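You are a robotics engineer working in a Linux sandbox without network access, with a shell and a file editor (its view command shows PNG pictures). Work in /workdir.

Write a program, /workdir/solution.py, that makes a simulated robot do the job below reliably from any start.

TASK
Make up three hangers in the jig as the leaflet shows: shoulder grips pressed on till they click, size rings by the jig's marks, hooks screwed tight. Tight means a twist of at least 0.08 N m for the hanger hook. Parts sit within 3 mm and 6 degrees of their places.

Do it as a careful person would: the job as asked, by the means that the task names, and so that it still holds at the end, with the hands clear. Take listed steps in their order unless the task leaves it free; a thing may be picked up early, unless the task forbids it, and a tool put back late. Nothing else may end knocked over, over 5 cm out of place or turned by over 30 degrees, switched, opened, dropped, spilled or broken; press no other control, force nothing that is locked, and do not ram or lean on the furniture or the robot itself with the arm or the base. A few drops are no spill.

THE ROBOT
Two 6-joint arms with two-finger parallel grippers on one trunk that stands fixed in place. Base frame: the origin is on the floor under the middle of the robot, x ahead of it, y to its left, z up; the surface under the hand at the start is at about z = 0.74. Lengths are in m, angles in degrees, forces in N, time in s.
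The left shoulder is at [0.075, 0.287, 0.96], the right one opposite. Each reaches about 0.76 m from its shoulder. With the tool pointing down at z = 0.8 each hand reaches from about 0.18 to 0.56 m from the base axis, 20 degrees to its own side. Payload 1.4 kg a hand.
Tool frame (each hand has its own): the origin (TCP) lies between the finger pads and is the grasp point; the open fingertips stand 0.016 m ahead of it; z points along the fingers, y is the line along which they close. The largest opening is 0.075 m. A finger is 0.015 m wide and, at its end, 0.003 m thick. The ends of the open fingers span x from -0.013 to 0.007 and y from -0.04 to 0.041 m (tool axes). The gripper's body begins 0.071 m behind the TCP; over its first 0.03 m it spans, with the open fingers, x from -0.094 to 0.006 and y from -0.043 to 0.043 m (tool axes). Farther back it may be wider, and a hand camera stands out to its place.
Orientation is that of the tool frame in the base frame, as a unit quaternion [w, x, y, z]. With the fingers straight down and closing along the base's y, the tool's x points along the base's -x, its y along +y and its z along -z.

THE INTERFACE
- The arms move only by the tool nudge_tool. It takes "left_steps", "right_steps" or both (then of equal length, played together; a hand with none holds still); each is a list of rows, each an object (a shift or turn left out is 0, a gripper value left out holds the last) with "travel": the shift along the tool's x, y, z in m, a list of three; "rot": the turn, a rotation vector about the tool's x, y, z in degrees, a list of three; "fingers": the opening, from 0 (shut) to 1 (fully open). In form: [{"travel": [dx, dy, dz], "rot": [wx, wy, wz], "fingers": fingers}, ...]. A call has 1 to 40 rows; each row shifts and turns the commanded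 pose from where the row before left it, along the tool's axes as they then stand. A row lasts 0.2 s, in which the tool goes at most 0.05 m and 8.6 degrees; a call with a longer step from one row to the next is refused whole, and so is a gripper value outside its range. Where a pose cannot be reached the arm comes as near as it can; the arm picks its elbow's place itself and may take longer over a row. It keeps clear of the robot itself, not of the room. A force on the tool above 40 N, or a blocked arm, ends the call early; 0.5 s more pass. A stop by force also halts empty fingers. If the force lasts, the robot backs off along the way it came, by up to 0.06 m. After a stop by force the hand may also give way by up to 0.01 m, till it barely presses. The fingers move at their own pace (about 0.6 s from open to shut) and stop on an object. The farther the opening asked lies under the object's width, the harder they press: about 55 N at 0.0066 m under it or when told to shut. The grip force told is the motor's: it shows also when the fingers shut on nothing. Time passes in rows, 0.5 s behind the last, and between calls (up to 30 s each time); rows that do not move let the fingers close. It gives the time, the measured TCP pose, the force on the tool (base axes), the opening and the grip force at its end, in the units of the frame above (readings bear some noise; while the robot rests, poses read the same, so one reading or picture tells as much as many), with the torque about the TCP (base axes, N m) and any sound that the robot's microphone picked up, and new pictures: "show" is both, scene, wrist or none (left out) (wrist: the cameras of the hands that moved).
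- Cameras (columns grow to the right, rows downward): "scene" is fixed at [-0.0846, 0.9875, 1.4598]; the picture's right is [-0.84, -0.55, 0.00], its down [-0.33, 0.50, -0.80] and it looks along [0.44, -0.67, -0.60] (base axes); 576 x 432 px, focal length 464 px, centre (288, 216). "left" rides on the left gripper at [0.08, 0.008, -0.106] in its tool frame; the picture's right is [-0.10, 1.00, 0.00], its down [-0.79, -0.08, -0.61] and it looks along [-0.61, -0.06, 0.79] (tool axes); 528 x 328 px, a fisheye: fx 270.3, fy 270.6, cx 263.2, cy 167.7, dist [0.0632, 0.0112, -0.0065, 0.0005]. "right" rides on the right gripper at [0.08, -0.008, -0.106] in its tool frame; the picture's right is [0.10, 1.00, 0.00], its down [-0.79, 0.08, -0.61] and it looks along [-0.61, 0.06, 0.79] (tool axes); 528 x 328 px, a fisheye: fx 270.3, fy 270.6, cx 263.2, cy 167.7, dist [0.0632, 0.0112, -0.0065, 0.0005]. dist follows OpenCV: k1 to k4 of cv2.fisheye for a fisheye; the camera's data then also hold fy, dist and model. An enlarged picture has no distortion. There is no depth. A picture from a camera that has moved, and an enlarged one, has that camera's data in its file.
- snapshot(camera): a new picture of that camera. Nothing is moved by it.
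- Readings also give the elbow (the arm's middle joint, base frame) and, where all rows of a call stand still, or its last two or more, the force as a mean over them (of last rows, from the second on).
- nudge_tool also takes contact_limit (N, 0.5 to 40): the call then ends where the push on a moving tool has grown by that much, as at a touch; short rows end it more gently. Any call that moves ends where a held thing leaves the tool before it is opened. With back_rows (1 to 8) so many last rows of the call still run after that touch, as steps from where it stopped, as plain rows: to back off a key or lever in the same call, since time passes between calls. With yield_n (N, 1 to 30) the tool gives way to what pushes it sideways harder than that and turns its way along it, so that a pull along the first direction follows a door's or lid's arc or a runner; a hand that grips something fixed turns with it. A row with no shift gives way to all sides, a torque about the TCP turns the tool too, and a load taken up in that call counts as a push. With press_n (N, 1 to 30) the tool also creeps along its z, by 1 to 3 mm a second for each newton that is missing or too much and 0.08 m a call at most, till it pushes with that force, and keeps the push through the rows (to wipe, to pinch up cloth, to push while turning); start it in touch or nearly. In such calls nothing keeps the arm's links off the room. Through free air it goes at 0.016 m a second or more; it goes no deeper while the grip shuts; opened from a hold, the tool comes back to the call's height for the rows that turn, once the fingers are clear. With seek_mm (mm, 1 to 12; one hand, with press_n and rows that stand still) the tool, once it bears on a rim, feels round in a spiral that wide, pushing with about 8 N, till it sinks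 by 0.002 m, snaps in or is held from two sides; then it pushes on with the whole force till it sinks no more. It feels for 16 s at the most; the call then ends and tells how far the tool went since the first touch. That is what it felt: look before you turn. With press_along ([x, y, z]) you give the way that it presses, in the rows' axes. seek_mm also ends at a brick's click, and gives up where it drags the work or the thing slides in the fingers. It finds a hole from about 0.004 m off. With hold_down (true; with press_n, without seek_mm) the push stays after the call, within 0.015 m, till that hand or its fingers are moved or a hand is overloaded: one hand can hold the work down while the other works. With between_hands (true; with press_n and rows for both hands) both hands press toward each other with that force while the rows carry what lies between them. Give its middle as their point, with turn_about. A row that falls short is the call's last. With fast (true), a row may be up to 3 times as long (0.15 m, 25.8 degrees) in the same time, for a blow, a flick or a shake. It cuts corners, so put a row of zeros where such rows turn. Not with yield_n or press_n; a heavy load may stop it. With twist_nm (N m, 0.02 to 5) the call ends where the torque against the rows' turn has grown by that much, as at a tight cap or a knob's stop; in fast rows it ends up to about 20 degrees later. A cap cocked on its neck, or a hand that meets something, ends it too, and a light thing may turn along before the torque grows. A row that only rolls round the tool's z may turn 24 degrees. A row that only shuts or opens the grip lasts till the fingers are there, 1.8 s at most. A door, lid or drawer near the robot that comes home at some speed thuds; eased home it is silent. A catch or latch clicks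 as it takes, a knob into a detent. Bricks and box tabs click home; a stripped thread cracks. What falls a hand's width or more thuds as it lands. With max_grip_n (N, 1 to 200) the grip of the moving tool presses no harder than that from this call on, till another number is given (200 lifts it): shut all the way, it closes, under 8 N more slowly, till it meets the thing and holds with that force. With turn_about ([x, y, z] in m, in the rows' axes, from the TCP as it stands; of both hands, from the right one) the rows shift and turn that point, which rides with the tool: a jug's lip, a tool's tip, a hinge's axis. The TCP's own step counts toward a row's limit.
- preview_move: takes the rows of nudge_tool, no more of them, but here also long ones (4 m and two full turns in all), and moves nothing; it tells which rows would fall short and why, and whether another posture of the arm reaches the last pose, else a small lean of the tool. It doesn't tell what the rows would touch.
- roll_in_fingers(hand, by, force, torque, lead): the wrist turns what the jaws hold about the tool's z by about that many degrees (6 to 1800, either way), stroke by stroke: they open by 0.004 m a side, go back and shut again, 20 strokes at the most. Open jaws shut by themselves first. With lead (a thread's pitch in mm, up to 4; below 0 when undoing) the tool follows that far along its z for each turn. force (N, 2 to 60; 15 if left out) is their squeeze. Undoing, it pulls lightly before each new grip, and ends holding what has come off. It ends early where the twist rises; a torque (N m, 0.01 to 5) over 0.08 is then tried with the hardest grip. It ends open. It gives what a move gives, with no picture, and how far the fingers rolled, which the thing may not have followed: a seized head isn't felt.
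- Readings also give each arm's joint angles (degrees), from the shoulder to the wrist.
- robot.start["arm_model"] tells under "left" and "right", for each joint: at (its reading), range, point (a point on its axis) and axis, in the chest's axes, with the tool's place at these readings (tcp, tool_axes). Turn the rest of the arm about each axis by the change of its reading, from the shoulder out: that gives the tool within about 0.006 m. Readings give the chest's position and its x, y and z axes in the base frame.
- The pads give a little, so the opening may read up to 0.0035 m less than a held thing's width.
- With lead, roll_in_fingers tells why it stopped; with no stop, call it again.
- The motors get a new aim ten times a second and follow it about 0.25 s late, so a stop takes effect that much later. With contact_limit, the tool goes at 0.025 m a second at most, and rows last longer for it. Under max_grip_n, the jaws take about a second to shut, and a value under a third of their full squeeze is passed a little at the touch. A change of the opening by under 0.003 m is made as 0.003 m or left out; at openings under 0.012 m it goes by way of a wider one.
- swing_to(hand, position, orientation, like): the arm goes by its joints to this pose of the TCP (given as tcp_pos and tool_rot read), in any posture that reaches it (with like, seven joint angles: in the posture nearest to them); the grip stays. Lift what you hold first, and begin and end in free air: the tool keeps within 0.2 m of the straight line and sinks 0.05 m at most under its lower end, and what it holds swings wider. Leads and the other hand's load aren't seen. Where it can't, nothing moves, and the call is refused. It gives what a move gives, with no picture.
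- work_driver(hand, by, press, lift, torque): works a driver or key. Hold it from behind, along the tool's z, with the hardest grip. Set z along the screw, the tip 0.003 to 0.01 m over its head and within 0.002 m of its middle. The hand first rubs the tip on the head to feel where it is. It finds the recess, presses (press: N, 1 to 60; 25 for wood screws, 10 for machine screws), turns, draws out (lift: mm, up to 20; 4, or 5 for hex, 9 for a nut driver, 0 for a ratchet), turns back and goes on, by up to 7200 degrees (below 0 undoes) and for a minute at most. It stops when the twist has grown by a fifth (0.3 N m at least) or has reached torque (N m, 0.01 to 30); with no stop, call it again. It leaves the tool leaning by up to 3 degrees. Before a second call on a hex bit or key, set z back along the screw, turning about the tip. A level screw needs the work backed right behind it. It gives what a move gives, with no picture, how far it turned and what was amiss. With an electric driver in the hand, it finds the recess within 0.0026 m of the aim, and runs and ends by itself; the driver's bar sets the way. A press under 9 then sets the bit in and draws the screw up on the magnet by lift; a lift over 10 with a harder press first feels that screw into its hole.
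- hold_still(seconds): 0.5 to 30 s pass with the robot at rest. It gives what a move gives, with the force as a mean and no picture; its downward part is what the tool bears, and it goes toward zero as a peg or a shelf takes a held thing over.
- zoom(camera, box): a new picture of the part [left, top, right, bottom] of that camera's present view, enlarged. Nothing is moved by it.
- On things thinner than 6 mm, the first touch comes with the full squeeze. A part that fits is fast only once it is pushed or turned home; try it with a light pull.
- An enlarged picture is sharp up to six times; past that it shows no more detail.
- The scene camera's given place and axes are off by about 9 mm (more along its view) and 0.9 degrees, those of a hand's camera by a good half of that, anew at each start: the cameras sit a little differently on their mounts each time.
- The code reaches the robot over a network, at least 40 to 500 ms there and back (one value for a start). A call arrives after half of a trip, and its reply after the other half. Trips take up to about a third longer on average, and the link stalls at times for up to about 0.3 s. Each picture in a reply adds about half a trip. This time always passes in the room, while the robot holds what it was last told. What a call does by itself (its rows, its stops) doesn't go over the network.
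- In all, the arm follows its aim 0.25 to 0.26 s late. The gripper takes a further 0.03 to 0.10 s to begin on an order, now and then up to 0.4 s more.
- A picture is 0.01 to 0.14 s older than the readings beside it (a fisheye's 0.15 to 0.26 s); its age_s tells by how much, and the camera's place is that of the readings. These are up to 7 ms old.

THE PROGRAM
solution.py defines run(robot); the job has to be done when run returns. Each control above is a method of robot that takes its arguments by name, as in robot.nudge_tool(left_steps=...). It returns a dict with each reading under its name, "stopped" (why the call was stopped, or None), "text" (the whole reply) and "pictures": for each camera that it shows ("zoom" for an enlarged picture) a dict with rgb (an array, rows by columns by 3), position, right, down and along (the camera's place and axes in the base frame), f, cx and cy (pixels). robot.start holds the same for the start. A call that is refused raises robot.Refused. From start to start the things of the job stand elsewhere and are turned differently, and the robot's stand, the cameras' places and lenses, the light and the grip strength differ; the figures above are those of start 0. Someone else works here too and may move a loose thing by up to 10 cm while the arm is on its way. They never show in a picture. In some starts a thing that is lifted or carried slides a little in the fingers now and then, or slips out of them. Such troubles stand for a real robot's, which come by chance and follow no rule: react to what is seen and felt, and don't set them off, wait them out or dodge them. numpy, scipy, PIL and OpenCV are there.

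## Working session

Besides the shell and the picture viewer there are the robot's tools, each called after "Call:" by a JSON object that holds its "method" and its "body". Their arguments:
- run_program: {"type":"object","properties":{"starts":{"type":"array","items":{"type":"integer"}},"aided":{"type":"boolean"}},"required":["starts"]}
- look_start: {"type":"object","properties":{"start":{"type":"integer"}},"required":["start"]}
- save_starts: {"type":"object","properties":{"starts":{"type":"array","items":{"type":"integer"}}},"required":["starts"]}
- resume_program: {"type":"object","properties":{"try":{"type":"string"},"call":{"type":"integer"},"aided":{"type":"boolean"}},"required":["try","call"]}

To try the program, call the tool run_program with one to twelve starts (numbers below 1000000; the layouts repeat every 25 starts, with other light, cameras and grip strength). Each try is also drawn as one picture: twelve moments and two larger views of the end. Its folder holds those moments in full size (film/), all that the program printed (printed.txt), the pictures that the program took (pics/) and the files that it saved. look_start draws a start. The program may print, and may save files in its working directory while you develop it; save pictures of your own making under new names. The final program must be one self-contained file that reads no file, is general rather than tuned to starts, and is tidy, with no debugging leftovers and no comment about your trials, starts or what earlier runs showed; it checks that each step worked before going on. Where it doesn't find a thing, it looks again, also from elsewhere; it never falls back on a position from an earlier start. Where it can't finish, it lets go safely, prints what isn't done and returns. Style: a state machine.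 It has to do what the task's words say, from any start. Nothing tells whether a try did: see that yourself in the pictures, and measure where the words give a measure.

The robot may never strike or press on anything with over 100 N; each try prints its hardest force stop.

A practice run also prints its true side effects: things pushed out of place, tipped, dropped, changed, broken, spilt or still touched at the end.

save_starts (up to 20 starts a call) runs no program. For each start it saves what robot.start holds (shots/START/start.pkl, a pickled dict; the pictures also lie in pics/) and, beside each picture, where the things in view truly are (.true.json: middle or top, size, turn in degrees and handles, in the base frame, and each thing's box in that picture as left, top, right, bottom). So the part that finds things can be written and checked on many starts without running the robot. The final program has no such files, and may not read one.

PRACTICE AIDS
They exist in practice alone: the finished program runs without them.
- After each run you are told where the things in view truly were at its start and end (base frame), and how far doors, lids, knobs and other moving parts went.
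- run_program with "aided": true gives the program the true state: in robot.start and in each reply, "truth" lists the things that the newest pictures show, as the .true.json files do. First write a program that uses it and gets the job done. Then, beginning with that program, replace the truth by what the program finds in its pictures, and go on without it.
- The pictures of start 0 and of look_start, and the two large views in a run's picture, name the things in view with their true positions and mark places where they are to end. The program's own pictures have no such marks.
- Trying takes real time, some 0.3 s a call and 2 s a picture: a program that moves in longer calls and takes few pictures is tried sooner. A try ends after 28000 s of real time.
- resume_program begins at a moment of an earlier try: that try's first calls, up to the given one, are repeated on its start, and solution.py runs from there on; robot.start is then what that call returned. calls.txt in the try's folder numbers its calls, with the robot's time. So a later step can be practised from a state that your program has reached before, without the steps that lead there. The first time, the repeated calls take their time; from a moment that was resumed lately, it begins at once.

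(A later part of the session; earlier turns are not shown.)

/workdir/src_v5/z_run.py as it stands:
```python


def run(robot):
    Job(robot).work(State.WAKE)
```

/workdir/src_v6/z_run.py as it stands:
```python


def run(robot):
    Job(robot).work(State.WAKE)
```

```bash
cd /workdir; diff -ru src_v6 src | grep -v '^Only' ; cat dev/xdrop.py; cat dev/h.py; cat build.py
```

```text
diff -ru src_v6/a_geometry.py src/a_geometry.py
--- src_v6/a_geometry.py	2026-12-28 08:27:22.204969405 +0000
+++ src/a_geometry.py	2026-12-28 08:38:50.440720549 +0000
@@ -54,6 +54,10 @@
     return np.asarray(points, float) @ pose[:3, :3].T + pose[:3, 3]
 
 
+def carry_each(poses, points):
+    return points @ poses[:, :3, :3].transpose(0, 2, 1) + poses[:, None, :3, 3]
+
+
 def from_step(step):
     """Pose of a step: a shift (m) and a rotation vector (rad)."""
     pose = shift(*step[:3])
diff -ru src_v6/c_parts.py src/c_parts.py
--- src_v6/c_parts.py	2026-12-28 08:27:22.204389018 +0000
+++ src/c_parts.py	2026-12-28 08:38:50.439483955 +0000
@@ -10,6 +10,9 @@
 LOOP_RADIUS, LOOP_HEIGHT, THREAD_DEPTH = 22 * MM, 59.8 * MM, 11 * MM
 HOLDER_HEIGHT, PEG_HEIGHT = 12.2 * MM, 22 * MM
 PEGS = (-70 * MM, 0.0, 70 * MM)
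+LOOP_ANGLES = np.linspace(236, -15, 15) * DEG
+HOOK_WIRE = np.array([(0, 0, 18.5), (0, 0, 32)] + [(22 * np.cos(a), 0, 59.8 + 22 * np.sin(a)) for a in LOOP_ANGLES])
+FERRULE_MIDDLE = np.array([0, 0, 7.5 * MM])
 STUD_CORNERS = extrude(disc(2.1, 8), 2, 73, 99)
 STUD_EDGES = path_edges(np.linspace((0, 0, 74.5), (0, 0, 97), 40), 2.4)
 
@@ -61,12 +64,10 @@
 
 def make_hook():
     """Origin: middle of the ferrule's mouth; the loop lies in the x-z plane and is open toward +x."""
-    turns = np.linspace(236, -15, 15) * DEG
-    wire = np.vstack([[(0, 0, 18.5), (0, 0, 32)], np.c_[22 * np.cos(turns), 0 * turns, 59.8 + 22 * np.sin(turns)]])
     edges = rim(6.42, 0) + rim(6.42, 14) + path_edges(np.linspace((0, 0, 0), (0, 0, 14), 25), 6.42)
-    rods = [rounded(np.array([a, b]) * MM, 1.2) for a, b in zip(wire[:-2:2], wire[2::2])]
+    rods = [rounded(np.array([a, b]) * MM, 1.2) for a, b in itertools.pairwise(HOOK_WIRE[::2])]
     return Shape([np.vstack([extrude(disc(6.42), 2, 0, 14), extrude(disc(2.2), 2, 14, 18.5)])] + rods,
-                 edges + path_edges(wire, 1.7), 1.5 * MM)
+                 edges + path_edges(HOOK_WIRE, 1.7), 1.5 * MM)
 
 
 def make_holder():
diff -ru src_v6/f_finding.py src/f_finding.py
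--- src_v6/f_finding.py	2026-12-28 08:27:22.204711963 +0000
+++ src/f_finding.py	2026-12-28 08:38:50.440388888 +0000
@@ -12,6 +12,7 @@
 Kind = collections.namedtuple('Kind', 'shape colours radius support stances top turns')
 UPRIGHT, BAR_LYING = np.eye(4), shift(0.0495, 0, 0.006) @ ry(-90)
 HOOK_LYING = [resting(HOOK, rx(94) @ rz(turn)) for turn in (0, 180)]
+HOOK_PROPPED = [resting(HOOK, rx(pitch) @ rz(turn)) for pitch in (83, 103) for turn in (0, 180)]
 RING_TUMBLED = [resting(RING, ry(90))]
 GRIP_TUMBLED = [resting(GRIP, turn) for turn in (ry(90), ry(180), rx(90), ry(-90), rx(-90))]
 KINDS = {'jig': Kind(JIG, ['pale'], 0.2, 0.76, [UPRIGHT], 0.02, range(-12, 13, 4)),
@@ -19,7 +20,7 @@
          'bar': Kind(BAR, ['brown'], 0.1, 0.65, [BAR_LYING, BAR_LYING @ rz(180), UPRIGHT], 0.009, range(0, 360, 4)),
          'ring': Kind(RING, ['yellow', 'green', 'red'], 0.045, 0.58, [UPRIGHT, *RING_TUMBLED], 0.009, [0]),
          'grip': Kind(GRIP, ['pale'], 0.045, 0.62, [UPRIGHT, *GRIP_TUMBLED], 0.012, range(0, 180, 15)),
-         'hook': Kind(HOOK, ['brass'], 0.065, 0.55, [*HOOK_LYING, UPRIGHT], 0.005, range(0, 360, 8))}
+         'hook': Kind(HOOK, ['brass'], 0.065, 0.55, [*HOOK_LYING, UPRIGHT], 0.005, range(0, 360, 4))}
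 CELL = 3 * MM
 
 
@@ -41,15 +42,27 @@
         """The way of resting on the table that is nearest to how the thing is turned."""
         return max(KINDS[self.kind].stances, key=lambda stance: stance[2, :3] @ self.pose[2, :3])
 
+    @property
+    def fallen(self):
+        """Whether this is a hook that lies, which it may do at a slant."""
+        return self.kind == 'hook' and self.stance is not UPRIGHT
+
+    def foot(self):
+        """The thing's lowest point."""
+        corners = carry(self.pose, self.shape.corners)
+        return corners[corners[:, 2].argmin()]
+
     def doubt(self, slide, turn):
         """Covariance, in the thing's axes, of a slide (mm) and a turn (degrees) on what it rests on."""
-        lean = 1.5 if self.kind == 'hook' else 0.4
-        return spread([slide, slide, 0.4, lean, lean, turn], inverse(self.pose) @ shift(*self.pose[:3, 3]))
+        lean = 5 if self.fallen else 1.5 if self.kind == 'hook' else 0.4
+        about = self.foot() if self.fallen else self.pose[:3, 3]
+        return spread([slide, slide, 0.4, lean, lean, turn], inverse(self.pose) @ shift(*about))
 
     def slide_to(self, pose):
-        """Takes on just that part of a new pose that is a slide and a turn on a level."""
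-        self.pose = rz(heading(pose[:3, :3] @ self.pose[0, :3])) @ self.pose
-        self.pose[:2, 3] += (carry(pose, self.shape.middle) - self.middle)[:2]
+        """Takes on just that part of a new pose that is a slide and a turn on a level, or a fallen hook's slant."""
+        floor = self.foot()[2]
+        self.pose = pose if self.fallen else rz(heading(pose[:3, :3] @ self.pose[0, :3])) @ self.pose
+        self.pose = shift(*(carry(pose, self.shape.middle) - self.middle)[:2], floor - self.foot()[2]) @ self.pose
 
 
 def covered(view, screens):
@@ -117,6 +130,31 @@
     return [thing for _, thing in sorted(guesses, key=lambda guess: -guess[0])]
 
 
+def hook_guesses(view, screens, low, high):
+    """Per patch of brass between two corners that is as thick as a ferrule: the hooks whose wire is on brass too."""
+    pixels = np.dstack(np.indices(view.rgb.shape[:2])[::-1])
+    hidden = covered(view, [(shape, pose) for shape, pose in screens if shape not in (HOLDER, JIG)])
+    brass = (view.shows('brass', pixels) & ~hidden).astype(np.uint8)
+    depth, off = (cv2.distanceTransform(mask, cv2.DIST_L2, 5) for mask in (brass, 1 - brass))
+    off = np.where(hidden, 2, off.clip(max=5) - 0.5 * depth.clip(max=2)).astype(np.float32)
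+    places = view.on_level(pixels, TABLE + FERRULE_MIDDLE[2])
+    depth = depth * np.linalg.norm(places - view.pose[:3, 3], axis=2) / view.focal[0]
+    depth[((places[..., :2] < low) | (places[..., :2] > high)).any(-1)] = 0
+    turns, groups = np.array([rz(turn) for turn in KINDS['hook'].turns]), []
+    for _ in range(12):
+        peak, choices = np.unravel_index(depth.argmax(), depth.shape), []
+        if depth[peak] < 3.5 * MM:
+            break
+        depth[np.linalg.norm(places - places[peak], axis=2) < 14 * MM] = 0
+        for stance in (UPRIGHT, *HOOK_LYING, *HOOK_PROPPED):
+            ferrule = carry(stance, FERRULE_MIDDLE)
+            poses = shift(*view.on_level(pixels[peak], TABLE + ferrule[2])) @ turns @ shift(*-ferrule) @ stance
+            misses = view.sample(view.project(carry_each(poses, HOOK_WIRE * MM)), off).mean(1)
+            choices.append((misses.min(), Thing('hook', poses[misses.argmin()])))
+        groups.append(sorted(choices, key=lambda choice: choice[0])[:4])
+    return [[hook for _, hook in group] for group in sorted(groups, key=lambda group: group[0][0]) if group[0][0] < 1.2]
+
+
 def leaflet_scores(view, screens, poses):
     """For each of these poses of the leaflet: how much of its rim is pale, less how much just outside it is."""
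     hidden, scores = covered(view, screens).astype(np.float32), 0
@@ -124,7 +162,7 @@
         half = LEAFLET_WIDTH / 2 - inset
         corners = [(0, -half, 0.25), (0, -half, inset), (0, half, inset), (0, half, 0.25)]
         points = carry(ry(LEAFLET_LEAN), np.vstack([np.linspace(a, b, 20) for a, b in itertools.pairwise(corners)]))
-        pixels = view.project(points @ poses[:, :3, :3].transpose(0, 2, 1) + poses[:, None, :3, 3])
+        pixels = view.project(carry_each(poses, points))
         seen = view.inside(pixels) & (view.sample(pixels, hidden) < 0.5)
         scores = scores + np.sign(inset) * (seen * (view.shows('pale', pixels) - 0.5)).sum(1)
     return scores
diff -ru src_v6/g_cell.py src/g_cell.py
--- src_v6/g_cell.py	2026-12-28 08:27:22.204763547 +0000
+++ src/g_cell.py	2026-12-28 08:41:38.270421894 +0000
@@ -296,34 +296,36 @@
 
 
 def stands_alone(cell, thing):
-    """Whether no known thing is where this one would be."""
-    return all(shape.distance(carry(inverse(pose), [thing.middle]), 5 * MM) >= 5 * MM
+    """Whether no known thing is where this one would be; a hook may lie on another thing."""
+    point, room = (FERRULE_MIDDLE, 2 * MM) if thing.kind == 'hook' else (thing.shape.middle, 5 * MM)
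+    return all(shape.distance(carry(inverse(pose) @ thing.pose, [point]), room) >= room
                for shape, pose in cell.obstacles())
 
 
-def confirmed(cell, arm, guess, poses, slide, turn):
-    """The guess at whichever of these poses a close look bears out best, or None; and the support of its fit."""
-    view, pairs = arm.look(guess.middle, 1.2 * guess.shape.radius + 0.02), []
-    for pose in poses:
-        thing = Thing(guess.kind, pose, guess.colour)
-        pairs.append((find(cell, arm, thing, thing.doubt(slide, turn), view=view, rounds=1 if poses[1:] else 4), thing))
-        if (pairs[-1][0].support > 0.85 and guess.kind != 'hook') or max(fit.share for fit, _ in pairs) < 0.1:
+def confirmed(cell, arm, guesses, slide, turn):
+    """Whichever of these guesses at one thing a close look bears out best, or None; and the support of its fit."""
+    view, pairs = arm.look(guesses[0].middle, 1.2 * guesses[0].shape.radius + 0.02), []
+    for thing in guesses:
+        fit = find(cell, arm, thing, thing.doubt(slide, turn), view=view, rounds=1 if guesses[1:] else 4)
+        pairs.append((fit, thing))
+        if (fit.support > 0.85 and thing.kind != 'hook') or max(fit.share for fit, _ in pairs) < 0.1:
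             break
     fit, thing = max(pairs, key=lambda pair: pair[0].score)
     thing.slide_to(fit.pose)
     return thing if fit.good and fit.support > 0.66 and fit.share > 0.25 else None, fit.support
 
 
-def poses_to_try(guess, tumbled):
-    """The poses that a thing may have that looks like this guess from afar."""
-    stances = KINDS[guess.kind].stances
-    place, turns = guess.pose @ inverse(stances[0]), sorted(range(-180, 180, 15), key=abs)
-    if guess.kind == 'hook':
-        return [place @ rz(turn) @ stance for turn in turns[:3] for stance in HOOK_LYING]
-    poses = [guess.pose @ rz(turn) for turn in (turns[:12] if guess.kind == 'grip' else [0])]
-    if tumbled and guess.kind in ('grip', 'ring'):
-        poses += [place @ rz(turn) @ stance for turn in turns for stance in stances[1:4]]
-    return poses
+def guesses_in(view, screens, kind, corners, tumbled):
+    """For each thing of a kind that a whole view seems to show: guesses at it in the poses that it may have."""
+    if kind == 'hook':
+        return hook_guesses(view, screens, *corners)
+    stances, turns, groups = KINDS[kind].stances, sorted(range(-180, 180, 15), key=abs), []
+    for guess in resting_guesses(view, screens, kind, *corners, 8):
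+        poses = [guess.pose @ rz(turn) for turn in (turns[:12] if kind == 'grip' else [0])]
+        if tumbled and kind in ('grip', 'ring'):
+            poses += [guess.pose @ rz(turn) @ stance for turn in turns for stance in stances[1:4]]
+        groups.append([Thing(kind, pose, guess.colour) for pose in poses])
+    return groups
 
 
 def lacks(cell, kind, colour=None):
@@ -339,11 +341,10 @@
     """
     view, corners, weak = arm.look(), [corner + cell.jig.pose[:2, 3] for corner in WORK_CORNERS], []
     for kind in kinds:
-        screens = cell.screens()
-        for guess in resting_guesses(view, screens, kind, *corners, 8) if lacks(cell, kind) else []:
-            if lacks(cell, kind, guess.colour) and stands_alone(cell, guess):
-                turn = 15 if kind == 'grip' else 8
-                thing, support = confirmed(cell, arm, guess, poses_to_try(guess, tumbled), 5, turn)
+        for guesses in guesses_in(view, cell.screens(), kind, corners, tumbled) if lacks(cell, kind) else []:
+            guesses = [guess for guess in guesses if lacks(cell, kind, guess.colour) and stands_alone(cell, guess)]
+            if guesses:
+                thing, support = confirmed(cell, arm, guesses, 5, 15 if kind == 'grip' else 8)
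                 if thing and stands_alone(cell, thing):
                     cell.things.append(thing)
                     weak += [thing] * int(support < 0.74)
@@ -356,8 +357,8 @@
 def look_at_spot(cell, arm, guess):
     """Adds a part, unless it is known, if the camera shows it where it is guessed; a hook may have any turn."""
     if lacks(cell, guess.kind, guess.colour) and not part_at(cell, guess.kind, guess.pose):
-        poses = [guess.pose @ rz(turn) for turn in (range(0, 360, 45) if guess.kind == 'hook' else [0])]
-        thing, _ = confirmed(cell, arm, guess, poses, 2, 15 if guess.kind == 'hook' else 2)
+        turns, doubt = (range(0, 360, 45), 15) if guess.kind == 'hook' else ([0], 2)
+        thing, _ = confirmed(cell, arm, [Thing(guess.kind, guess.pose @ rz(t), guess.colour) for t in turns], 2, doubt)
         cell.things += [thing] if thing else []
 
 
diff -ru src_v6/h_planning.py src/h_planning.py
--- src_v6/h_planning.py	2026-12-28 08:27:22.204821622 +0000
+++ src/h_planning.py	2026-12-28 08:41:38.272018466 +0000
@@ -37,14 +37,13 @@
     return shift(*shape.middle) @ aimed(azimuth, tilt) @ shift(-1.5 * MM, 0, -13 * MM)
 
 
-def lying_pinch(stance, angle, radius, turn, tilt):
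-    """A grasp of a lying hook with the very tips of the fingers, along the loop's radius that has this angle.
+def lying_pinch(stance, point, angle, turn, tilt):
+    """A grasp of a lying hook with the very tips of the fingers, about a point of it. In the hook's frame.
 
-    About the loop's middle it spans the whole loop; out at the loop's radius it pinches the wire. In the hook's frame.
+    They close along the loop's radius that has this angle.
     """
-    along = ry(-angle)[:3, 0]
-    middle = carry(stance, [0, 0, LOOP_HEIGHT] + along * radius)
-    return inverse(stance) @ shift(*middle[:2]) @ pinch(heading(stance[:3, :3] @ along) + turn, tilt, 0.0)
+    along = stance[:3, :3] @ ry(-angle)[:3, 0]
+    return inverse(stance) @ shift(*carry(stance, point)[:2]) @ pinch(heading(along) + turn, tilt, 0.0)
 
 
 def loop_span(azimuth, tilt, slope):
@@ -76,14 +75,18 @@
              for azimuth in range(0, 360, 20) for tilt in range(-18, 46, 9)] +
             [Grasp(side_pinch(RING, 0, tilt), 19.5 * MM, 1.0, 1.0) for tilt in (60, 75, 90, 105, 120)],
     'hook': [Grasp(loop_span(azimuth, tilt, slope), 47.5 * MM, (tilt / 90) ** 2, (tilt / 70) ** 2)
-             for azimuth in (-90, 90) for tilt in range(-10, 61, 10) for slope in (0, 20, 40)] +
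+             for azimuth in (-90, 90) for tilt in range(-10, 71, 10) for slope in (0, 20, 40)] +
             [Grasp(loop_pinch(azimuth, tilt), 3.5 * MM, (tilt / 90) ** 2, (tilt / 70) ** 2 + 0.3)
-             for azimuth in (0, 180) for tilt in range(-10, 61, 10)] +
-            [Grasp(lying_pinch(stance, angle, 0.0, turn, tilt), 47.5 * MM, 1.0, ((34 - abs(tilt)) / 15) ** 2)
-             for stance in HOOK_LYING for turn in (-90, 90) for angle in (0, 25) for tilt in (-34, -27, -10, 10, 30)] +
-            [Grasp(lying_pinch(stance, angle, LOOP_RADIUS, turn, tilt), 3.5 * MM, 1.5, np.inf)
-             for stance in HOOK_LYING for turn in (-90, 90) for angle in range(60, 181, 30) for tilt in (0, 20, 40)],
+             for azimuth in (0, 180) for tilt in range(-10, 61, 10)],
 }
+# A fallen hook is spanned across its loop, or pinched at its ferrule or its wire: the point, the angle, the width,
+# and how unwelcome that is for carrying and for setting.
+LYING_HOLDS = ([([0, 0, LOOP_HEIGHT], angle, 47.5 * MM, 0.5, 1.0) for angle in (0, 20, 40)] +
+               [(FERRULE_MIDDLE, 0, 13.5 * MM, 0.2, np.inf)] +
+               [(ry(-angle)[:3, 0] * LOOP_RADIUS + [0, 0, LOOP_HEIGHT], angle, 3.5 * MM, 1.5, np.inf)
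+                for angle in range(60, 181, 30)])
+LYING_GRASPS = [Grasp(lying_pinch(stance, point, angle, turn, tilt), *rest) for point, angle, *rest in LYING_HOLDS
+                for stance in HOOK_LYING for turn in (-90, 90) for tilt in (-33, -25, -10, 10, 28, 40, 49)]
 
 
 def backed(tools, distance):
@@ -202,7 +205,7 @@
     spots = [Spot(thing.pose, None, 0.0)] + goals + stops
     poses = np.array([release_pose(thing.kind, spot) for spot in spots])
     waiting = np.array([np.inf] * (1 + len(goals)) + [stop.cost + REGRASP_COST for stop in stops])
-    choices = list(itertools.product(cell.arms, GRASPS[thing.kind]))
+    choices = list(itertools.product(cell.arms, GRASPS[thing.kind] + LYING_GRASPS * thing.fallen))
     carrying, setting = np.array([(grasp.carrying, grasp.setting) for _, grasp in choices]).T
     costs = np.stack([tool_costs(arm, poses @ grasp.pose) for arm, grasp in choices], 1)
     for old in [old for old in failed if old.thing is thing]:
diff -ru src_v6/i_handling.py src/i_handling.py
--- src_v6/i_handling.py	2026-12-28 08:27:22.205123017 +0000
+++ src/i_handling.py	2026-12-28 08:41:38.272972445 +0000
@@ -13,6 +13,8 @@
         arm.glide(backed(thing.pose @ grasp.pose, height))
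         arm.relax()
     arm.settle(thing.pose @ grasp.pose, np.ones(6))
+    if thing.fallen:
+        arm.lower(np.zeros(3), arm.tool[2, 3] - 2 * MM)
     off_centre = step_between(thing.pose @ grasp.pose, arm.tool)
     arm.fingers(0)
     arm.rest()
# dev only: lets each hook go a little above the holder and records views of where it lands
def drop_load(arm,cell,goal,rnd):
    path=next(filter(None,(cell._way(arm,goal,s) for s in (0,60,250))))
    z0=arm.tool[2,3]; want=z0+rnd.uniform(0.018,0.04); rows=[]; pose=forward(arm.aim,arm.hand); last=arm.aim; done=False
    for aim in path:
        n=int(np.linalg.norm(forward(aim,arm.hand)[:3,3]-forward(last,arm.hand)[:3,3])/0.012+abs(aim-last).max()/4)+2
        for q in np.linspace(last,aim,n)[1:]:
            if not done:
                before,pose=pose,forward(q,arm.hand); st=step_between(before,pose)
                rows.append({'travel':st[:3].tolist(),'rot':(st[3:]/DEG).tolist()}); arm.aim=q
                done=arm.model.tool(q)[2,3]>want or len(rows)>7
        last=aim
    rows[-1]['fingers']=min(1,(arm.gap+0.012)/FULL_GAP)
    lost,arm.load=arm.load,None
    reply=arm.robot.nudge_tool(**{arm.hand+'_steps':rows+[{},{},{}]}); arm.read(reply)
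    log('DROP at',fmt(arm.tool[:3,3],3),'rows',len(rows),reply.get('heard'))
    return lost
def PEEK(tag,a):
    if tag!='state' or a[1] is not State.READ_MARKS: return
    job=a[0]; cell=job.cell; rnd=np.random.default_rng(int(cell.jig.pose[0,3]*1e6)); data=[]
    for slot in (2,1,0):
        hooks=cell.of_kind('hook')
        pose=cell.jig.pose@shift(SLOTS[slot],0,REST_HEIGHT+SEATS['hook'][0])
        goals=[Spot(pose@rz(t),cell.jig,0.0) for t in range(0,360,15)]
        try:
            t=next_transfer(cell,hooks,goals,[]); foot=t.thing.pose.copy()
            take(cell,t.arm,t.thing,t.grasp)
            lost=drop_load(t.arm,cell,t.arm.joints(raised(t.spot.pose@inverse(t.arm.hold),0.04)),rnd)
        except Trouble as e:
            log('trouble',e); job.recover(); break
        cell.things.remove(lost); job.recover(); views=[]
        point=np.r_[foot[:2,3],TABLE]
        for look in ((0.3,10,0),(0.26,40,45),(0.26,40,-45)):
            arm=cell.eye_on(point,*look)
            if not arm: continue
            sight(cell,arm,cell.of_kind('holder')[0],1,1)
            views.append((arm.hand,arm.q.copy(),arm.tool,arm.gap,vars(arm.look()),vars(arm.look(point,0.11))))
        for v in views:
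            for d in v[4:]: d.pop('smooth')
        data.append(dict(foot=foot,w=t.grasp.width,views=views,things=[(x.kind,x.pose.copy()) for x in [cell.jig]+cell.things]))
        pickle.dump(data,open('drops.pkl','wb'))
    save(job,State.CHOOSE,f'ck{cell.robot.n}.pkl')
    raise Stop
# dev harness (never part of the final program)
import os,json,io,glob,traceback,re,resource
DBG={'n':0,'log':None,'t0':time.process_time(),'truth':None}
LAST=None; MESS=None; STOP=None; RESUME=None; VERBOSE=False
def log(*a):
    if DBG['log'] is None: DBG['log']=open('log.txt','a')
    print(*a,file=DBG['log'],flush=True)
def fmt(v,d=1): return ' '.join(f'{x:.{d}f}' for x in v)
def off(a,b): return fmt(step_between(a,b)/MM_DEG)
def tilt_of(T): return f'{angle_between(T[:3,2],[0,0,-1]):.0f}'
class Stop(BaseException): pass
def PEEK(tag,a): pass
def NOTE(tag,*a):
    PEEK(tag,a)
    if tag=='call':
        arm,r=a
        if VERBOSE: log('   c',arm.robot.n,arm.hand[0],'aim',fmt(arm.aim),'| lag',fmt(arm.aim-np.delete(r[arm.hand+'_joint angles'],2)),'| F',fmt(r[arm.hand+'_force']),'|',[l for l in r['text'].split('\n') if not l.startswith(('clock','left','right','chest'))])
        if r.get('heard'): log('  HEARD',r['heard'],'call',arm.robot.n)
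        odd=[l for l in r['text'].split('\n') if not l.startswith(('clock','left_','right_','chest')) and 'joints allow' not in l]
        key=re.sub(r'[-\d.]+','#',' '.join(odd)); DBG[key]=DBG.get(key,0)+1
        if (DBG[key]<=1 and odd and odd!=['']) or (DBG[key]<12 and re.search('short|clear|slip|left the|not ',key)): log('  TEXT',arm.robot.n,' '.join(odd)[:300],'| q',fmt(arm.q,0))
        if r['stopped']: log('  STOPPED',r['stopped'],'call',arm.robot.n,'F',fmt(r[arm.hand+'_force']))
    elif tag=='fit':
        arm,thing,views,fit=a; ns=[]
        for view in views:
            DBG['n']+=1; n=DBG['n']; ns.append(n)
            im=view.rgb[:,:,::-1].copy()
            P=carry(fit.pose,thing.shape.outline(carry(inverse(fit.pose),view.pose[:3,3]))[0]); P=P[unhidden(view,P,())]
            uv=np.round(view.project(P)).astype(int); im[uv[:,1],uv[:,0]]=(0,255,0) if fit.good else (0,0,255)
            cv2.putText(im,f'{n} {thing.kind} {fit.support:.2f} {fit.share:.2f}',(4,16),0,.55,(0,255,255),2); cv2.imwrite(f'o{n:03d}.jpg',im,[1,92])
        d=step_between(thing.pose,fit.pose); d=np.r_[thing.pose[:3,:3]@d[:3],thing.pose[:3,:3]@d[3:]]/MM_DEG
        log(f'  o{",".join(map(str,ns))} c{arm.robot.n} {arm.hand[0]} {thing.kind}{"*" if thing is arm.load else ""} {fit.support:.2f}/{fit.count}/{fit.share:.2f}/{fit.surprise:.0f}{"" if fit.good else " BAD"} | {fmt(d)}')
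    elif tag=='state':
        job,state=a; DBG['job']=job; robot=job.cell.robot; extra=''
        if state is State.PICK:
            t=job.transfer; extra=f'{t.thing.kind} at {fmt(t.thing.pose[:2,3],3)} {t.arm.hand} w{t.grasp.width/MM:.0f} {"final" if t.final else "relay"} tilt {tilt_of(t.thing.pose@t.grasp.pose)}>{tilt_of(t.spot.pose@t.grasp.pose)}'
        log(f'{state.name} call {robot.n} cpu {time.process_time()-DBG["t0"]:.0f} [{job.place}] {extra}')
        if state in(State.CHOOSE,State.FASTEN,State.DELIVER): save(job,state,f'ck{robot.n}.pkl')
        if STOP and eval(STOP): raise Stop
        if MESS and state is State.CHOOSE and job.marks and 'messed' not in DBG and job.place and job.place.kind=='bar' and job.place.slot==2 and eval(MESS):
            DBG['messed']=1; mess(job)
    elif tag=='stud':
        eye,view,fit,stud=a; log(f'  stud {eye.hand[0]} {stud.support:.2f}/{stud.count}',fmt(step_between(fit.pose,stud.pose)[:2]/MM,2))
        im=cv2.resize(view.rgb[:,:,::-1],None,fx=3,fy=3,interpolation=cv2.INTER_CUBIC)
        for pose,col in ((fit.pose,(0,0,255)),(stud.pose,(0,255,0))):
            uv=np.round((view.project(carry(pose,STUD.edge_points(carry(inverse(pose),view.pose[:3,3]))))+.5)*3-.5).astype(int); uv=uv[((uv>0)&(uv<np.array(im.shape[1::-1]))).all(1)]; im[uv[:,1],uv[:,0]]=col
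        if len(uv):
            u,v=uv.mean(0).astype(int).clip(110); cv2.imwrite(f's{DBG["n"]:03d}.jpg',im[v-110:v+110,u-110:u+110],[1,92])
    elif tag=='crept': pass
    elif tag=='nudge':
        if VERBOSE: log('   want',fmt(a[2],2),'| got',fmt(a[0].q-a[1],2),'| stick',fmt(a[0].stickiness.ravel(),1))
    elif tag=='gripped': log('  gap',round(a[0].gap/MM,1),'off',fmt(a[2]/MM_DEG),'q',fmt(a[0].q,0))
    elif tag=='miss': log('  miss',fmt(a[0].landing_miss(a[1],a[2]),2),'q',fmt(a[0].q,0))
    elif tag=='lined': log('  lined',a[0],fmt(a[1],2))
    elif tag=='depth': log('  depth',off(a[1],a[0].pose))
    elif tag=='home': DBG['home']=a[1]; log('  depth',off(a[1],a[0].pose))
    elif tag=='press': log('  press',a[1],f'{abs(a[2]).max():.1f} lag {abs(a[0].aim-a[0].q).max():.1f}',fmt(carry(inverse(DBG['home'])@a[0].tool,a[3])/MM),'tilt',tilt_of(a[0].tool),a[0].heard)
    elif tag=='turned': log(f'  turned {a[1]:.0f} F{a[2]:.0f} gap {a[0].gap/MM:.1f} lag',fmt(a[0].aim-a[0].q))
    elif tag=='marks': log('  marks',{c:(len(p),round(np.median(p)/MM) if p else None) for c,p in a[0].items()})
    else: log(' ',tag,*a)
def mess(job):
    cell=job.cell; gone=[]
    def tip(thing,axis):
        goals=table_spots(cell,thing,[(resting(thing.shape,from_step(np.r_[0,0,0,axis*73*DEG])@thing.pose),0.0)],0.03)
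        c,t=plan_route(cell,thing,goals,[],[])
        log('MESS tip',thing.kind,c)
        if not t: return
        take(cell,t.arm,thing,t.grasp); put_down(cell,t.arm,spot_for_load(cell,t.arm,goals))
        log('MESS now',fmt(thing.pose[2,:3]),fmt(thing.middle,3))
    def drop(thing):
        goals=[s._replace(pose=raised(s.pose,0.02)) for s in table_spots(cell,thing,[(rx(20),0.0)],0.07)]
        c,t=plan_route(cell,thing,goals,[],[])
        log('MESS drop',thing.kind,c)
        if not t: return
        take(cell,t.arm,thing,t.grasp); cell.travel(t.arm,t.arm.joints(t.spot.pose@inverse(t.arm.hold))); let_go(t.arm); log('MESS at',fmt(thing.middle,3))
    grips=cell.of_kind('grip'); ring=cell.of_kind('ring')[0]; hook=cell.of_kind('hook')[1]
    for f,thing in [(lambda g:tip(g,g.pose[:3,1]),grips[0]),(lambda g:(tip(g,g.pose[:3,1]),tip(g,g.pose[:3,1])),grips[1]),(lambda g:tip(g,g.pose[:3,0]),grips[2]),(lambda g:tip(g,g.pose[:3,1]),ring),(drop,hook)]:
        try: f(thing)
        except Trouble as e: log('MESS trouble',e); job.recover()
        gone.append(thing)
    for thing in gone: job.forget(thing)
    log('MESS done')
def shared(robot): return {'robot':robot,'leaflet':LEAFLET,**{k:v.shape for k,v in KINDS.items()},**{k:v for k,v in globals().items() if isinstance(v,type) and k[0].isupper() and k not in('Rotation','ConvexHull')}}
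def save(job,state,name):
    ids={id(v):k for k,v in shared(job.cell.robot).items()}
    class P(pickle.Pickler):
        def persistent_id(s,o):
            if id(o) in ids: return ids[id(o)]
            if isinstance(o,View): return 'lens:'+[a.hand for a in job.cell.arms if a.lens is o][0]
        def reducer_override(s,o):
            if isinstance(o,(Transfer,Grasp,Spot)): return type(o),tuple(o)
            return NotImplemented
    with open(name,'wb') as f: P(f).dump((job,state.name,job.cell.robot.n))
    if not os.path.exists('lens.pkl'): pickle.dump({a.hand:vars(a.lens) for a in job.cell.arms},open('lens.pkl','wb'))
def load(robot,path):
    sh=shared(robot); lenses=pickle.load(open(os.path.dirname(path)+'/lens.pkl','rb'))
    class U(pickle.Unpickler):
        def persistent_load(s,k):
            if k.startswith('lens:'): v=View.__new__(View); vars(v).update(lenses[k[5:]]); return v
            return sh[k]
    out=U(open(path,'rb')).load(); cell=out[0].cell
    if not hasattr(cell,'furniture'):
        known=pickle.load(open('/workdir/dev/leaflets.pkl','rb')); s=int(path.split('_start')[1].split('/')[0])
        cell.furniture=[(LEAFLET,cell.jig.pose@known.get(s,shift(0.2)))] if cell.jig else []; cell.leaflet_scores=0
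    return out
class Counting:
    def __init__(s,robot,n=0): s.r,s.n,s.start,s.Refused=robot,n,robot.start,robot.Refused
    def __getattr__(s,name):
        def call(**k):
            if LAST and s.n>=LAST: raise Stop
            out=getattr(s.r,name)(**k); s.n+=1; return out
        return call
_print=print
def print(*a,**k):
    key='P'+str(a[0]); DBG[key]=DBG.get(key,0)+1
    if 'file' in k: _print(*a,**k)
    elif DBG[key]==1: _print(' '.join(map(str,a))[:900 if 'Traceback' in key else 70])
    if 'file' not in k: log('!!',*a)
def run(robot):
    robot=Counting(robot)
    if robot.start['clock']>1:
        job,name,robot.n=load(robot,RESUME); state=State[name]
    else: job,state=Job(robot),State.WAKE
    try: job.work(state)
    except Stop: pass
    except Exception: print(traceback.format_exc()[-900:])
    pickle.dump([(t.kind,t.colour,t.pose) for t in [job.cell.jig]+job.cell.things if t],open('things.pkl','wb'))
    print('calls',robot.n,'cpu',round(time.process_time()-DBG['t0']),'done',sum(p.done for p in job.places),'MB',resource.getrusage(0).ru_maxrss//1024)
import glob,sys,re
src=''.join(open(f).read() for f in sorted(glob.glob('/workdir/src/[a-y]_*.py')))
if len(sys.argv)>1:
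    opts=[a for a in sys.argv[1:] if '=' in a]
    src+='\n\nimport pickle,time\nnp.set_printoptions(precision=2,suppress=True,linewidth=200)\n'+''.join(open(a).read() for a in sys.argv[1:] if '=' not in a)+'\n'+'\n'.join(opts)+'\n'
else:
    src=re.sub(r'^ *NOTE\(.*\n','',src,flags=re.M)+open('/workdir/src/z_run.py').read()
compile(src,'solution.py','exec'); open('/workdir/solution.py','w').write(src)
```

```bash
cd /workdir; cat src/h_planning.py
```

```text
# ---------------------------------------------------------------- grasps

FINGER_TIP = np.array([(6.7, 0, 16), (-2.4, 0, 16), (-11.8, 0, 7.5), (-19.1, 0, -2.2), (7.3, 0, -12)]) * MM
PAD = np.array([-2, 0, 4]) * MM
HOVER, FINGER_ROOM = 34 * MM, 16 * MM
# A tool pose in the thing's frame, the width between the pads, and how unwelcome the grasp is
# for carrying the thing and for setting it in its place.
Grasp = collections.namedtuple('Grasp', 'pose width carrying setting')


def pinch(azimuth, tilt, tip_height, short=0.0):
    """A tool pose whose fingertips end at this height, with their pads about the z axis or short of it."""
    pose = aimed(0, tilt)
    pad = carry(pose, [1.5 * MM, 0, 11 * MM])
    return rz(azimuth) @ shift(-pad[0] - short, 0, tip_height - carry(pose, FINGER_TIP)[:, 2].min()) @ pose


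def stud_pinch(azimuth, tilt):
    """A grasp of a lying bar's stud, with the fingers just clear of the wood. In the bar's frame."""
    pose = pinch(azimuth, tilt, 1.2 * MM)
    tip = carry(pose, FINGER_TIP)
    low = np.vstack([np.linspace(a, b, 20) for a, b in itertools.combinations(tip, 2)])
    nearest = low[low[:, 2] < 13 * MM, 0].max()
    return inverse(BAR_LYING) @ shift(BAR_LYING[0, 3] - BAR_HEIGHT - 3.5 * MM - nearest) @ pose


def wood_pinch(y, z, slope, tilt):
    """A grasp across a lying bar at (y, z) in mm, leaning along the wood's slope. In the bar's frame."""
    middle = carry(BAR_LYING, np.array([0, y, z]) * MM)
    return inverse(BAR_LYING) @ shift(*middle[:2]) @ pinch(90 + slope, tilt, 2 * MM)


def side_pinch(shape, azimuth, tilt):
    """A grasp of a small part about its middle that serves when it has tumbled over."""
    return shift(*shape.middle) @ aimed(azimuth, tilt) @ shift(-1.5 * MM, 0, -13 * MM)


def lying_pinch(stance, point, angle, turn, tilt):
    """A grasp of a lying hook with the very tips of the fingers, about a point of it. In the hook's frame.

    They close along the loop's radius that has this angle.
    """
    along = stance[:3, :3] @ ry(-angle)[:3, 0]
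    return inverse(stance) @ shift(*carry(stance, point)[:2]) @ pinch(heading(along) + turn, tilt, 0.0)


def loop_span(azimuth, tilt, slope):
    """A grasp across a hook's whole loop, with the pads on a diameter that has this slope."""
    return shift(z=LOOP_HEIGHT) @ ry(-slope) @ aimed(azimuth, tilt) @ shift(*-PAD)


def loop_pinch(azimuth, tilt):
    """A grasp of a hook's wire from both faces of the loop, pointing at the loop's middle."""
    return shift(z=LOOP_HEIGHT) @ aimed(azimuth, tilt) @ shift(z=-LOOP_RADIUS) @ shift(*-PAD)


GRASPS = {
    'bar': [Grasp(stud_pinch(azimuth, tilt), 5 * MM, (tilt / 60) ** 2, ((tilt + 32) / 18) ** 2)
            for azimuth in (0, 180) for tilt in (-32, -26, -20, -10, 0, 15, 30)] +
           [Grasp(pinch(azimuth, tilt, BAR_HEIGHT + 4 * MM), 5 * MM, (tilt / 70) ** 2, 0.0)
            for azimuth in range(0, 360, 30) for tilt in (0, 15, 30, 45)] +
           [Grasp(wood_pinch(side * y, z, side * slope + turn, tilt), width * MM, (tilt / 60) ** 2 + y / 200, np.inf)
            for y, z, slope, width in ((45, 48.5, -23, 26), (105, 23, -23, 23.5), (155, 9.5, 0, 19))
            for side in (-1, 1) for turn in (0, 180) for tilt in (0, 18, 36)],
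    'grip': [Grasp(pinch(azimuth, tilt, tip * MM), width * MM, (tilt / 60) ** 2, (tilt / 60) ** 2)
             for azimuth, tip, width in ((0, 9.5, 32), (90, 5, 20.5), (180, 9.5, 32), (270, 5, 20.5))
             for tilt in range(-20, 59, 6)] +
            [Grasp(pinch(azimuth, tilt, 9.5 * MM, 7 * MM), 32 * MM, 1.0, 1.0)
             for azimuth in (0, 180) for tilt in (46, 49, 52, 55)] +
            [Grasp(side_pinch(GRIP, azimuth, tilt), width * MM, 1.0, 1.0)
             for azimuth, width in ((0, 32), (90, 20.5), (180, 32), (270, 20.5)) for tilt in range(60, 181, 30)],
    'ring': [Grasp(pinch(azimuth, tilt, 3 * MM), 19.5 * MM, (tilt / 60) ** 2, (tilt / 60) ** 2)
             for azimuth in range(0, 360, 20) for tilt in range(-18, 46, 9)] +
            [Grasp(side_pinch(RING, 0, tilt), 19.5 * MM, 1.0, 1.0) for tilt in (60, 75, 90, 105, 120)],
    'hook': [Grasp(loop_span(azimuth, tilt, slope), 47.5 * MM, (tilt / 90) ** 2, (tilt / 70) ** 2)
             for azimuth in (-90, 90) for tilt in range(-10, 71, 10) for slope in (0, 20, 40)] +
            [Grasp(loop_pinch(azimuth, tilt), 3.5 * MM, (tilt / 90) ** 2, (tilt / 70) ** 2 + 0.3)
             for azimuth in (0, 180) for tilt in range(-10, 61, 10)],
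}
# A fallen hook is spanned across its loop, or pinched at its ferrule or its wire: the point, the angle, the width,
# and how unwelcome that is for carrying and for setting.
LYING_HOLDS = ([([0, 0, LOOP_HEIGHT], angle, 47.5 * MM, 0.5, 1.0) for angle in (0, 20, 40)] +
               [(FERRULE_MIDDLE, 0, 13.5 * MM, 0.2, np.inf)] +
               [(ry(-angle)[:3, 0] * LOOP_RADIUS + [0, 0, LOOP_HEIGHT], angle, 3.5 * MM, 1.5, np.inf)
                for angle in range(60, 181, 30)])
LYING_GRASPS = [Grasp(lying_pinch(stance, point, angle, turn, tilt), *rest) for point, angle, *rest in LYING_HOLDS
                for stance in HOOK_LYING for turn in (-90, 90) for tilt in (-33, -25, -10, 10, 28, 40, 49)]


def backed(tools, distance):
    """Tool poses drawn back as steeply upward as the pads allow."""
    closing, out = tools[..., :3, 1], np.array(tools)
    out[..., :3, 3] += unit([0, 0, 1] - closing[..., 2:] * closing) * distance
    return out


# ---------------------------------------------------------------- where parts go

# A pose for a part, the thing that it is set on there (None for the table), and how unwelcome it is to wait there.
Spot = collections.namedtuple('Spot', 'pose anchor cost')
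# How a part is set on, in mm over its spot: it hovers, is lined up for its entry within a tolerance (mm, degrees),
# and is lowered to a depth; below a limit it is in. Then the heights at which it is let go and comes to rest,
# and how far the fingers open.
Fitting = collections.namedtuple('Fitting', 'hover entry tolerance depth limit release rest room')
FITTINGS = {'bar': Fitting(36, 20, (1, 1, 1, 0.5, 1, 0.5), -3, 5, 0, 0, 16),
            'grip': Fitting(19.1, 8.6, (0.5, 0.5, 1, 1.5, 1.5, 1), 3, 6.5, 4.5, 1.5, 6),
            'ring': Fitting(35.5, 25, (0.25, 0.25, 1, 2, 2, 20), 13, 19, 13, 0, 16),
            'hook': Fitting(21.5, 11, (0.25, 0.25, 1, 1, 1, 10), 2, 7.5, 4, 4, 16)}
# How a part may wait on the table between two grasps, and how unwelcome that is.
STANCES = {'bar': [(BAR_LYING, 0.0), (UPRIGHT, 0.3)], 'grip': [(UPRIGHT, 0.0)], 'ring': [(UPRIGHT, 0.0)],
           'hook': [(UPRIGHT, 0.8)]}
REGRASP_COST, MOST_SPOTS = 1.0, 1500


def table_spots(cell, thing, stances, margin=16 * MM):
    """A sample of the spots on the table at which the thing is clear of all else."""
    low, size, step = np.array([-0.245, -0.62]), np.array([0.5, 1.26]), 4 * MM
    free = np.pad(np.ones((size / step).astype(int) - 2, np.uint8), 1)
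    for shape, pose in cell.obstacles([thing]):
        for solid in shape.solids:
            cells = (carry(inverse(cell.jig.pose) @ pose, solid.corners)[:, :2] - low) / step
            cv2.fillConvexPoly(free, cv2.convexHull(cells[:, ::-1].round().astype(np.int32)), 0)
    room = cv2.distanceTransform(free, cv2.DIST_L2, 3) * step
    places, choices = np.mgrid[-0.21:0.2:0.03, -0.57:0.58:0.03].reshape(2, -1).T, []
    for (stance, cost), turn in itertools.product(stances, range(0, 360, 15)):
        pose = rz(turn) @ stance
        cells = ((places[:, None] + carry(pose, thing.shape.points[::7])[:, :2] - low) / step).round().astype(int)
        cells = cells.clip(0, np.array(free.shape) - 1)
        choices += [(place, pose, cost + 0.3 * margin / least)
                    for place, least in zip(places, room[cells[..., 0], cells[..., 1]].min(1)) if least > margin]
    choices = [choices[k] for k in cell.random.permutation(len(choices))[:MOST_SPOTS]]
    return [Spot(cell.jig.pose @ shift(*place) @ pose, None, cost) for place, pose, cost in choices]


def waiting_spots(cell, thing):
    """Where a part can wait between two grasps: on the table, or a hook on a bare peg of the holder."""
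    stances = STANCES[thing.kind]
    if not any(stance is thing.stance for stance, _ in stances):
        stances = stances + [(thing.stance, 0.0)]
    pegs = [Spot(raised(foot, PEG_HEIGHT - THREAD_DEPTH - HOLDER_HEIGHT) @ rz(turn), holder, 0.3)
            for holder in cell.of_kind('holder') for foot in peg_feet(holder) for turn in range(0, 360, 15)
            if thing.kind == 'hook' and part_at(cell, 'hook', foot) in (None, thing)]
    return table_spots(cell, thing, stances) + pegs


def spots_as_held(cell, thing):
    """Spots on the table for a load just as it hangs in the fingers."""
    return table_spots(cell, thing, [(resting(thing.shape, thing.pose), 0.0)])


def tipping_spots(cell, thing):
    """Spots on the table at which a tumbled part, once let go, falls a quarter turn nearer to upright."""
    up = thing.pose[:3, 2]
    axis = unit(np.cross(up, [0, 0, 1])) if abs(up[2]) < 0.5 else thing.pose[:3, 1]
    tipped = from_step(np.r_[0, 0, 0, axis * 73 * DEG]) @ thing.pose
    return table_spots(cell, thing, [(resting(thing.shape, tipped), 0.0)])


def release_pose(kind, spot):
    return raised(spot.pose, FITTINGS[kind].release * MM) if spot.anchor else spot.pose


# ---------------------------------------------------------------- choosing arm and grasp

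Transfer = collections.namedtuple('Transfer', 'thing arm grasp spot final')
HAND_CORNERS = Solid(hand_shape(40).corners).corners


def tool_costs(arm, tools):
    """The strain of working at each of an array of tool poses; infinite where the table is in the way."""
    heights = tools[..., 2, :3] @ HAND_CORNERS.T + tools[..., 2, 3:]
    heights -= np.where(HAND_CORNERS[:, 2] < -0.03, 6 * MM, -3 * MM)
    costs = np.maximum(*(strain(arm.model.rough_joints(backed(tools, height))) for height in (0, HOVER)))
    return np.where(heights.min(-1) > TABLE, costs, np.inf)


def hand_is_free(cell, arm, tool, gap, thing, margin=2.5 * MM):
    postures = [arm.model.joints(backed(tool, height)) for height in (2.5 * MM, HOVER)]
    return np.isfinite(postures).all() and all(cell.rooms(arm, q, gap, [thing], True).min() > margin for q in postures)


def cheapest_route(costs, carrying, waiting, goal_count):
    """The best chain of up to three (pose, grasp, pose) links from the first pose to one of the next `goal_count`."""
    at_pose, steps, best = np.r_[0.0, np.full(len(costs) - 1, np.inf)], [], (np.inf, [])
    for _ in range(3):
        taking = at_pose[:, None] + costs
        leaving = taking.min(0) + carrying + costs
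        ending = leaving[1:1 + goal_count]
        steps.append((taking.argmin(0), leaving.argmin(1)))
        if ending.min() < best[0]:
            goal, grasp = np.unravel_index(ending.argmin(), ending.shape)
            links = [(steps[-1][0][grasp], grasp, goal + 1)]
            for origins, grasps in steps[-2::-1]:
                grasp = grasps[links[0][0]]
                links.insert(0, (origins[grasp], grasp, links[0][0]))
            best = (ending.min(), links)
        at_pose = leaving.min(1) + waiting
    return best


def plan_route(cell, thing, goals, stops, failed):
    """The cost and the first transfer of the easiest way to bring a thing to one of the goals, by way of stops."""
    spots = [Spot(thing.pose, None, 0.0)] + goals + stops
    poses = np.array([release_pose(thing.kind, spot) for spot in spots])
    waiting = np.array([np.inf] * (1 + len(goals)) + [stop.cost + REGRASP_COST for stop in stops])
    choices = list(itertools.product(cell.arms, GRASPS[thing.kind] + LYING_GRASPS * thing.fallen))
    carrying, setting = np.array([(grasp.carrying, grasp.setting) for _, grasp in choices]).T
    costs = np.stack([tool_costs(arm, poses @ grasp.pose) for arm, grasp in choices], 1)
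    for old in [old for old in failed if old.thing is thing]:
        costs[0] += [old.arm is arm and np.linalg.norm(step_between(old.grasp.pose, grasp.pose)[3:]) < 15 * DEG
                     for arm, grasp in choices]
    costs += np.where([[spot.anchor is not None] for spot in spots], setting, 0)
    checked = set()
    for _ in range(400):
        cost, links = cheapest_route(costs, carrying, waiting, len(goals))
        for at, choice in {(at, choice) for start, choice, end in links for at in (start, end)} - checked:
            checked.add((at, choice))
            arm, grasp = choices[choice]
            room = FITTINGS[thing.kind].room * MM if spots[at].anchor else FINGER_ROOM
            if not hand_is_free(cell, arm, poses[at] @ grasp.pose, grasp.width + room, thing):
                costs[at, choice] = np.inf
        if links and all(np.isfinite(costs[[start, end], choice]).all() for start, choice, end in links):
            return cost, Transfer(thing, *choices[links[0][1]], spots[links[0][2]], len(links) == 1)
        if not links:
            break
    return np.inf, None


def next_transfer(cell, things, goals, failed):
    """Which of these things to move next toward the goals, and how; grasps like those that failed cost more."""
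    for regrasp, most in ((False, 1.6), (True, np.inf)):
        routes = [plan_route(cell, thing, goals, waiting_spots(cell, thing) if regrasp else [], failed)
                  for thing in things]
        cost, transfer = min(routes, key=lambda route: route[0])
        if cost < most:
            return transfer
    for thing in [thing for thing in things if thing.kind in ('grip', 'ring') and thing.stance is not UPRIGHT]:
        _, transfer = plan_route(cell, thing, tipping_spots(cell, thing), spots_as_held(cell, thing), failed)
        if transfer:
            return transfer._replace(final=False)
    raise Trouble(f'no arm can bring a {things[0].kind} to its place', things[0])


def spot_for_load(cell, arm, spots):
    """The spot, of these, that suits the load best as it sits in the fingers; None if the arm can reach none."""
    thing = arm.load
    tools = np.array([release_pose(thing.kind, spot) for spot in spots]).reshape(-1, 4, 4) @ inverse(arm.hold)
    for k in cheapest(tool_costs(arm, tools) + [spot.cost for spot in spots], 100):
        if hand_is_free(cell, arm, raised(tools[k], 2 * MM), arm.gap, thing, 0.0):
            return spots[k]
    return None
```

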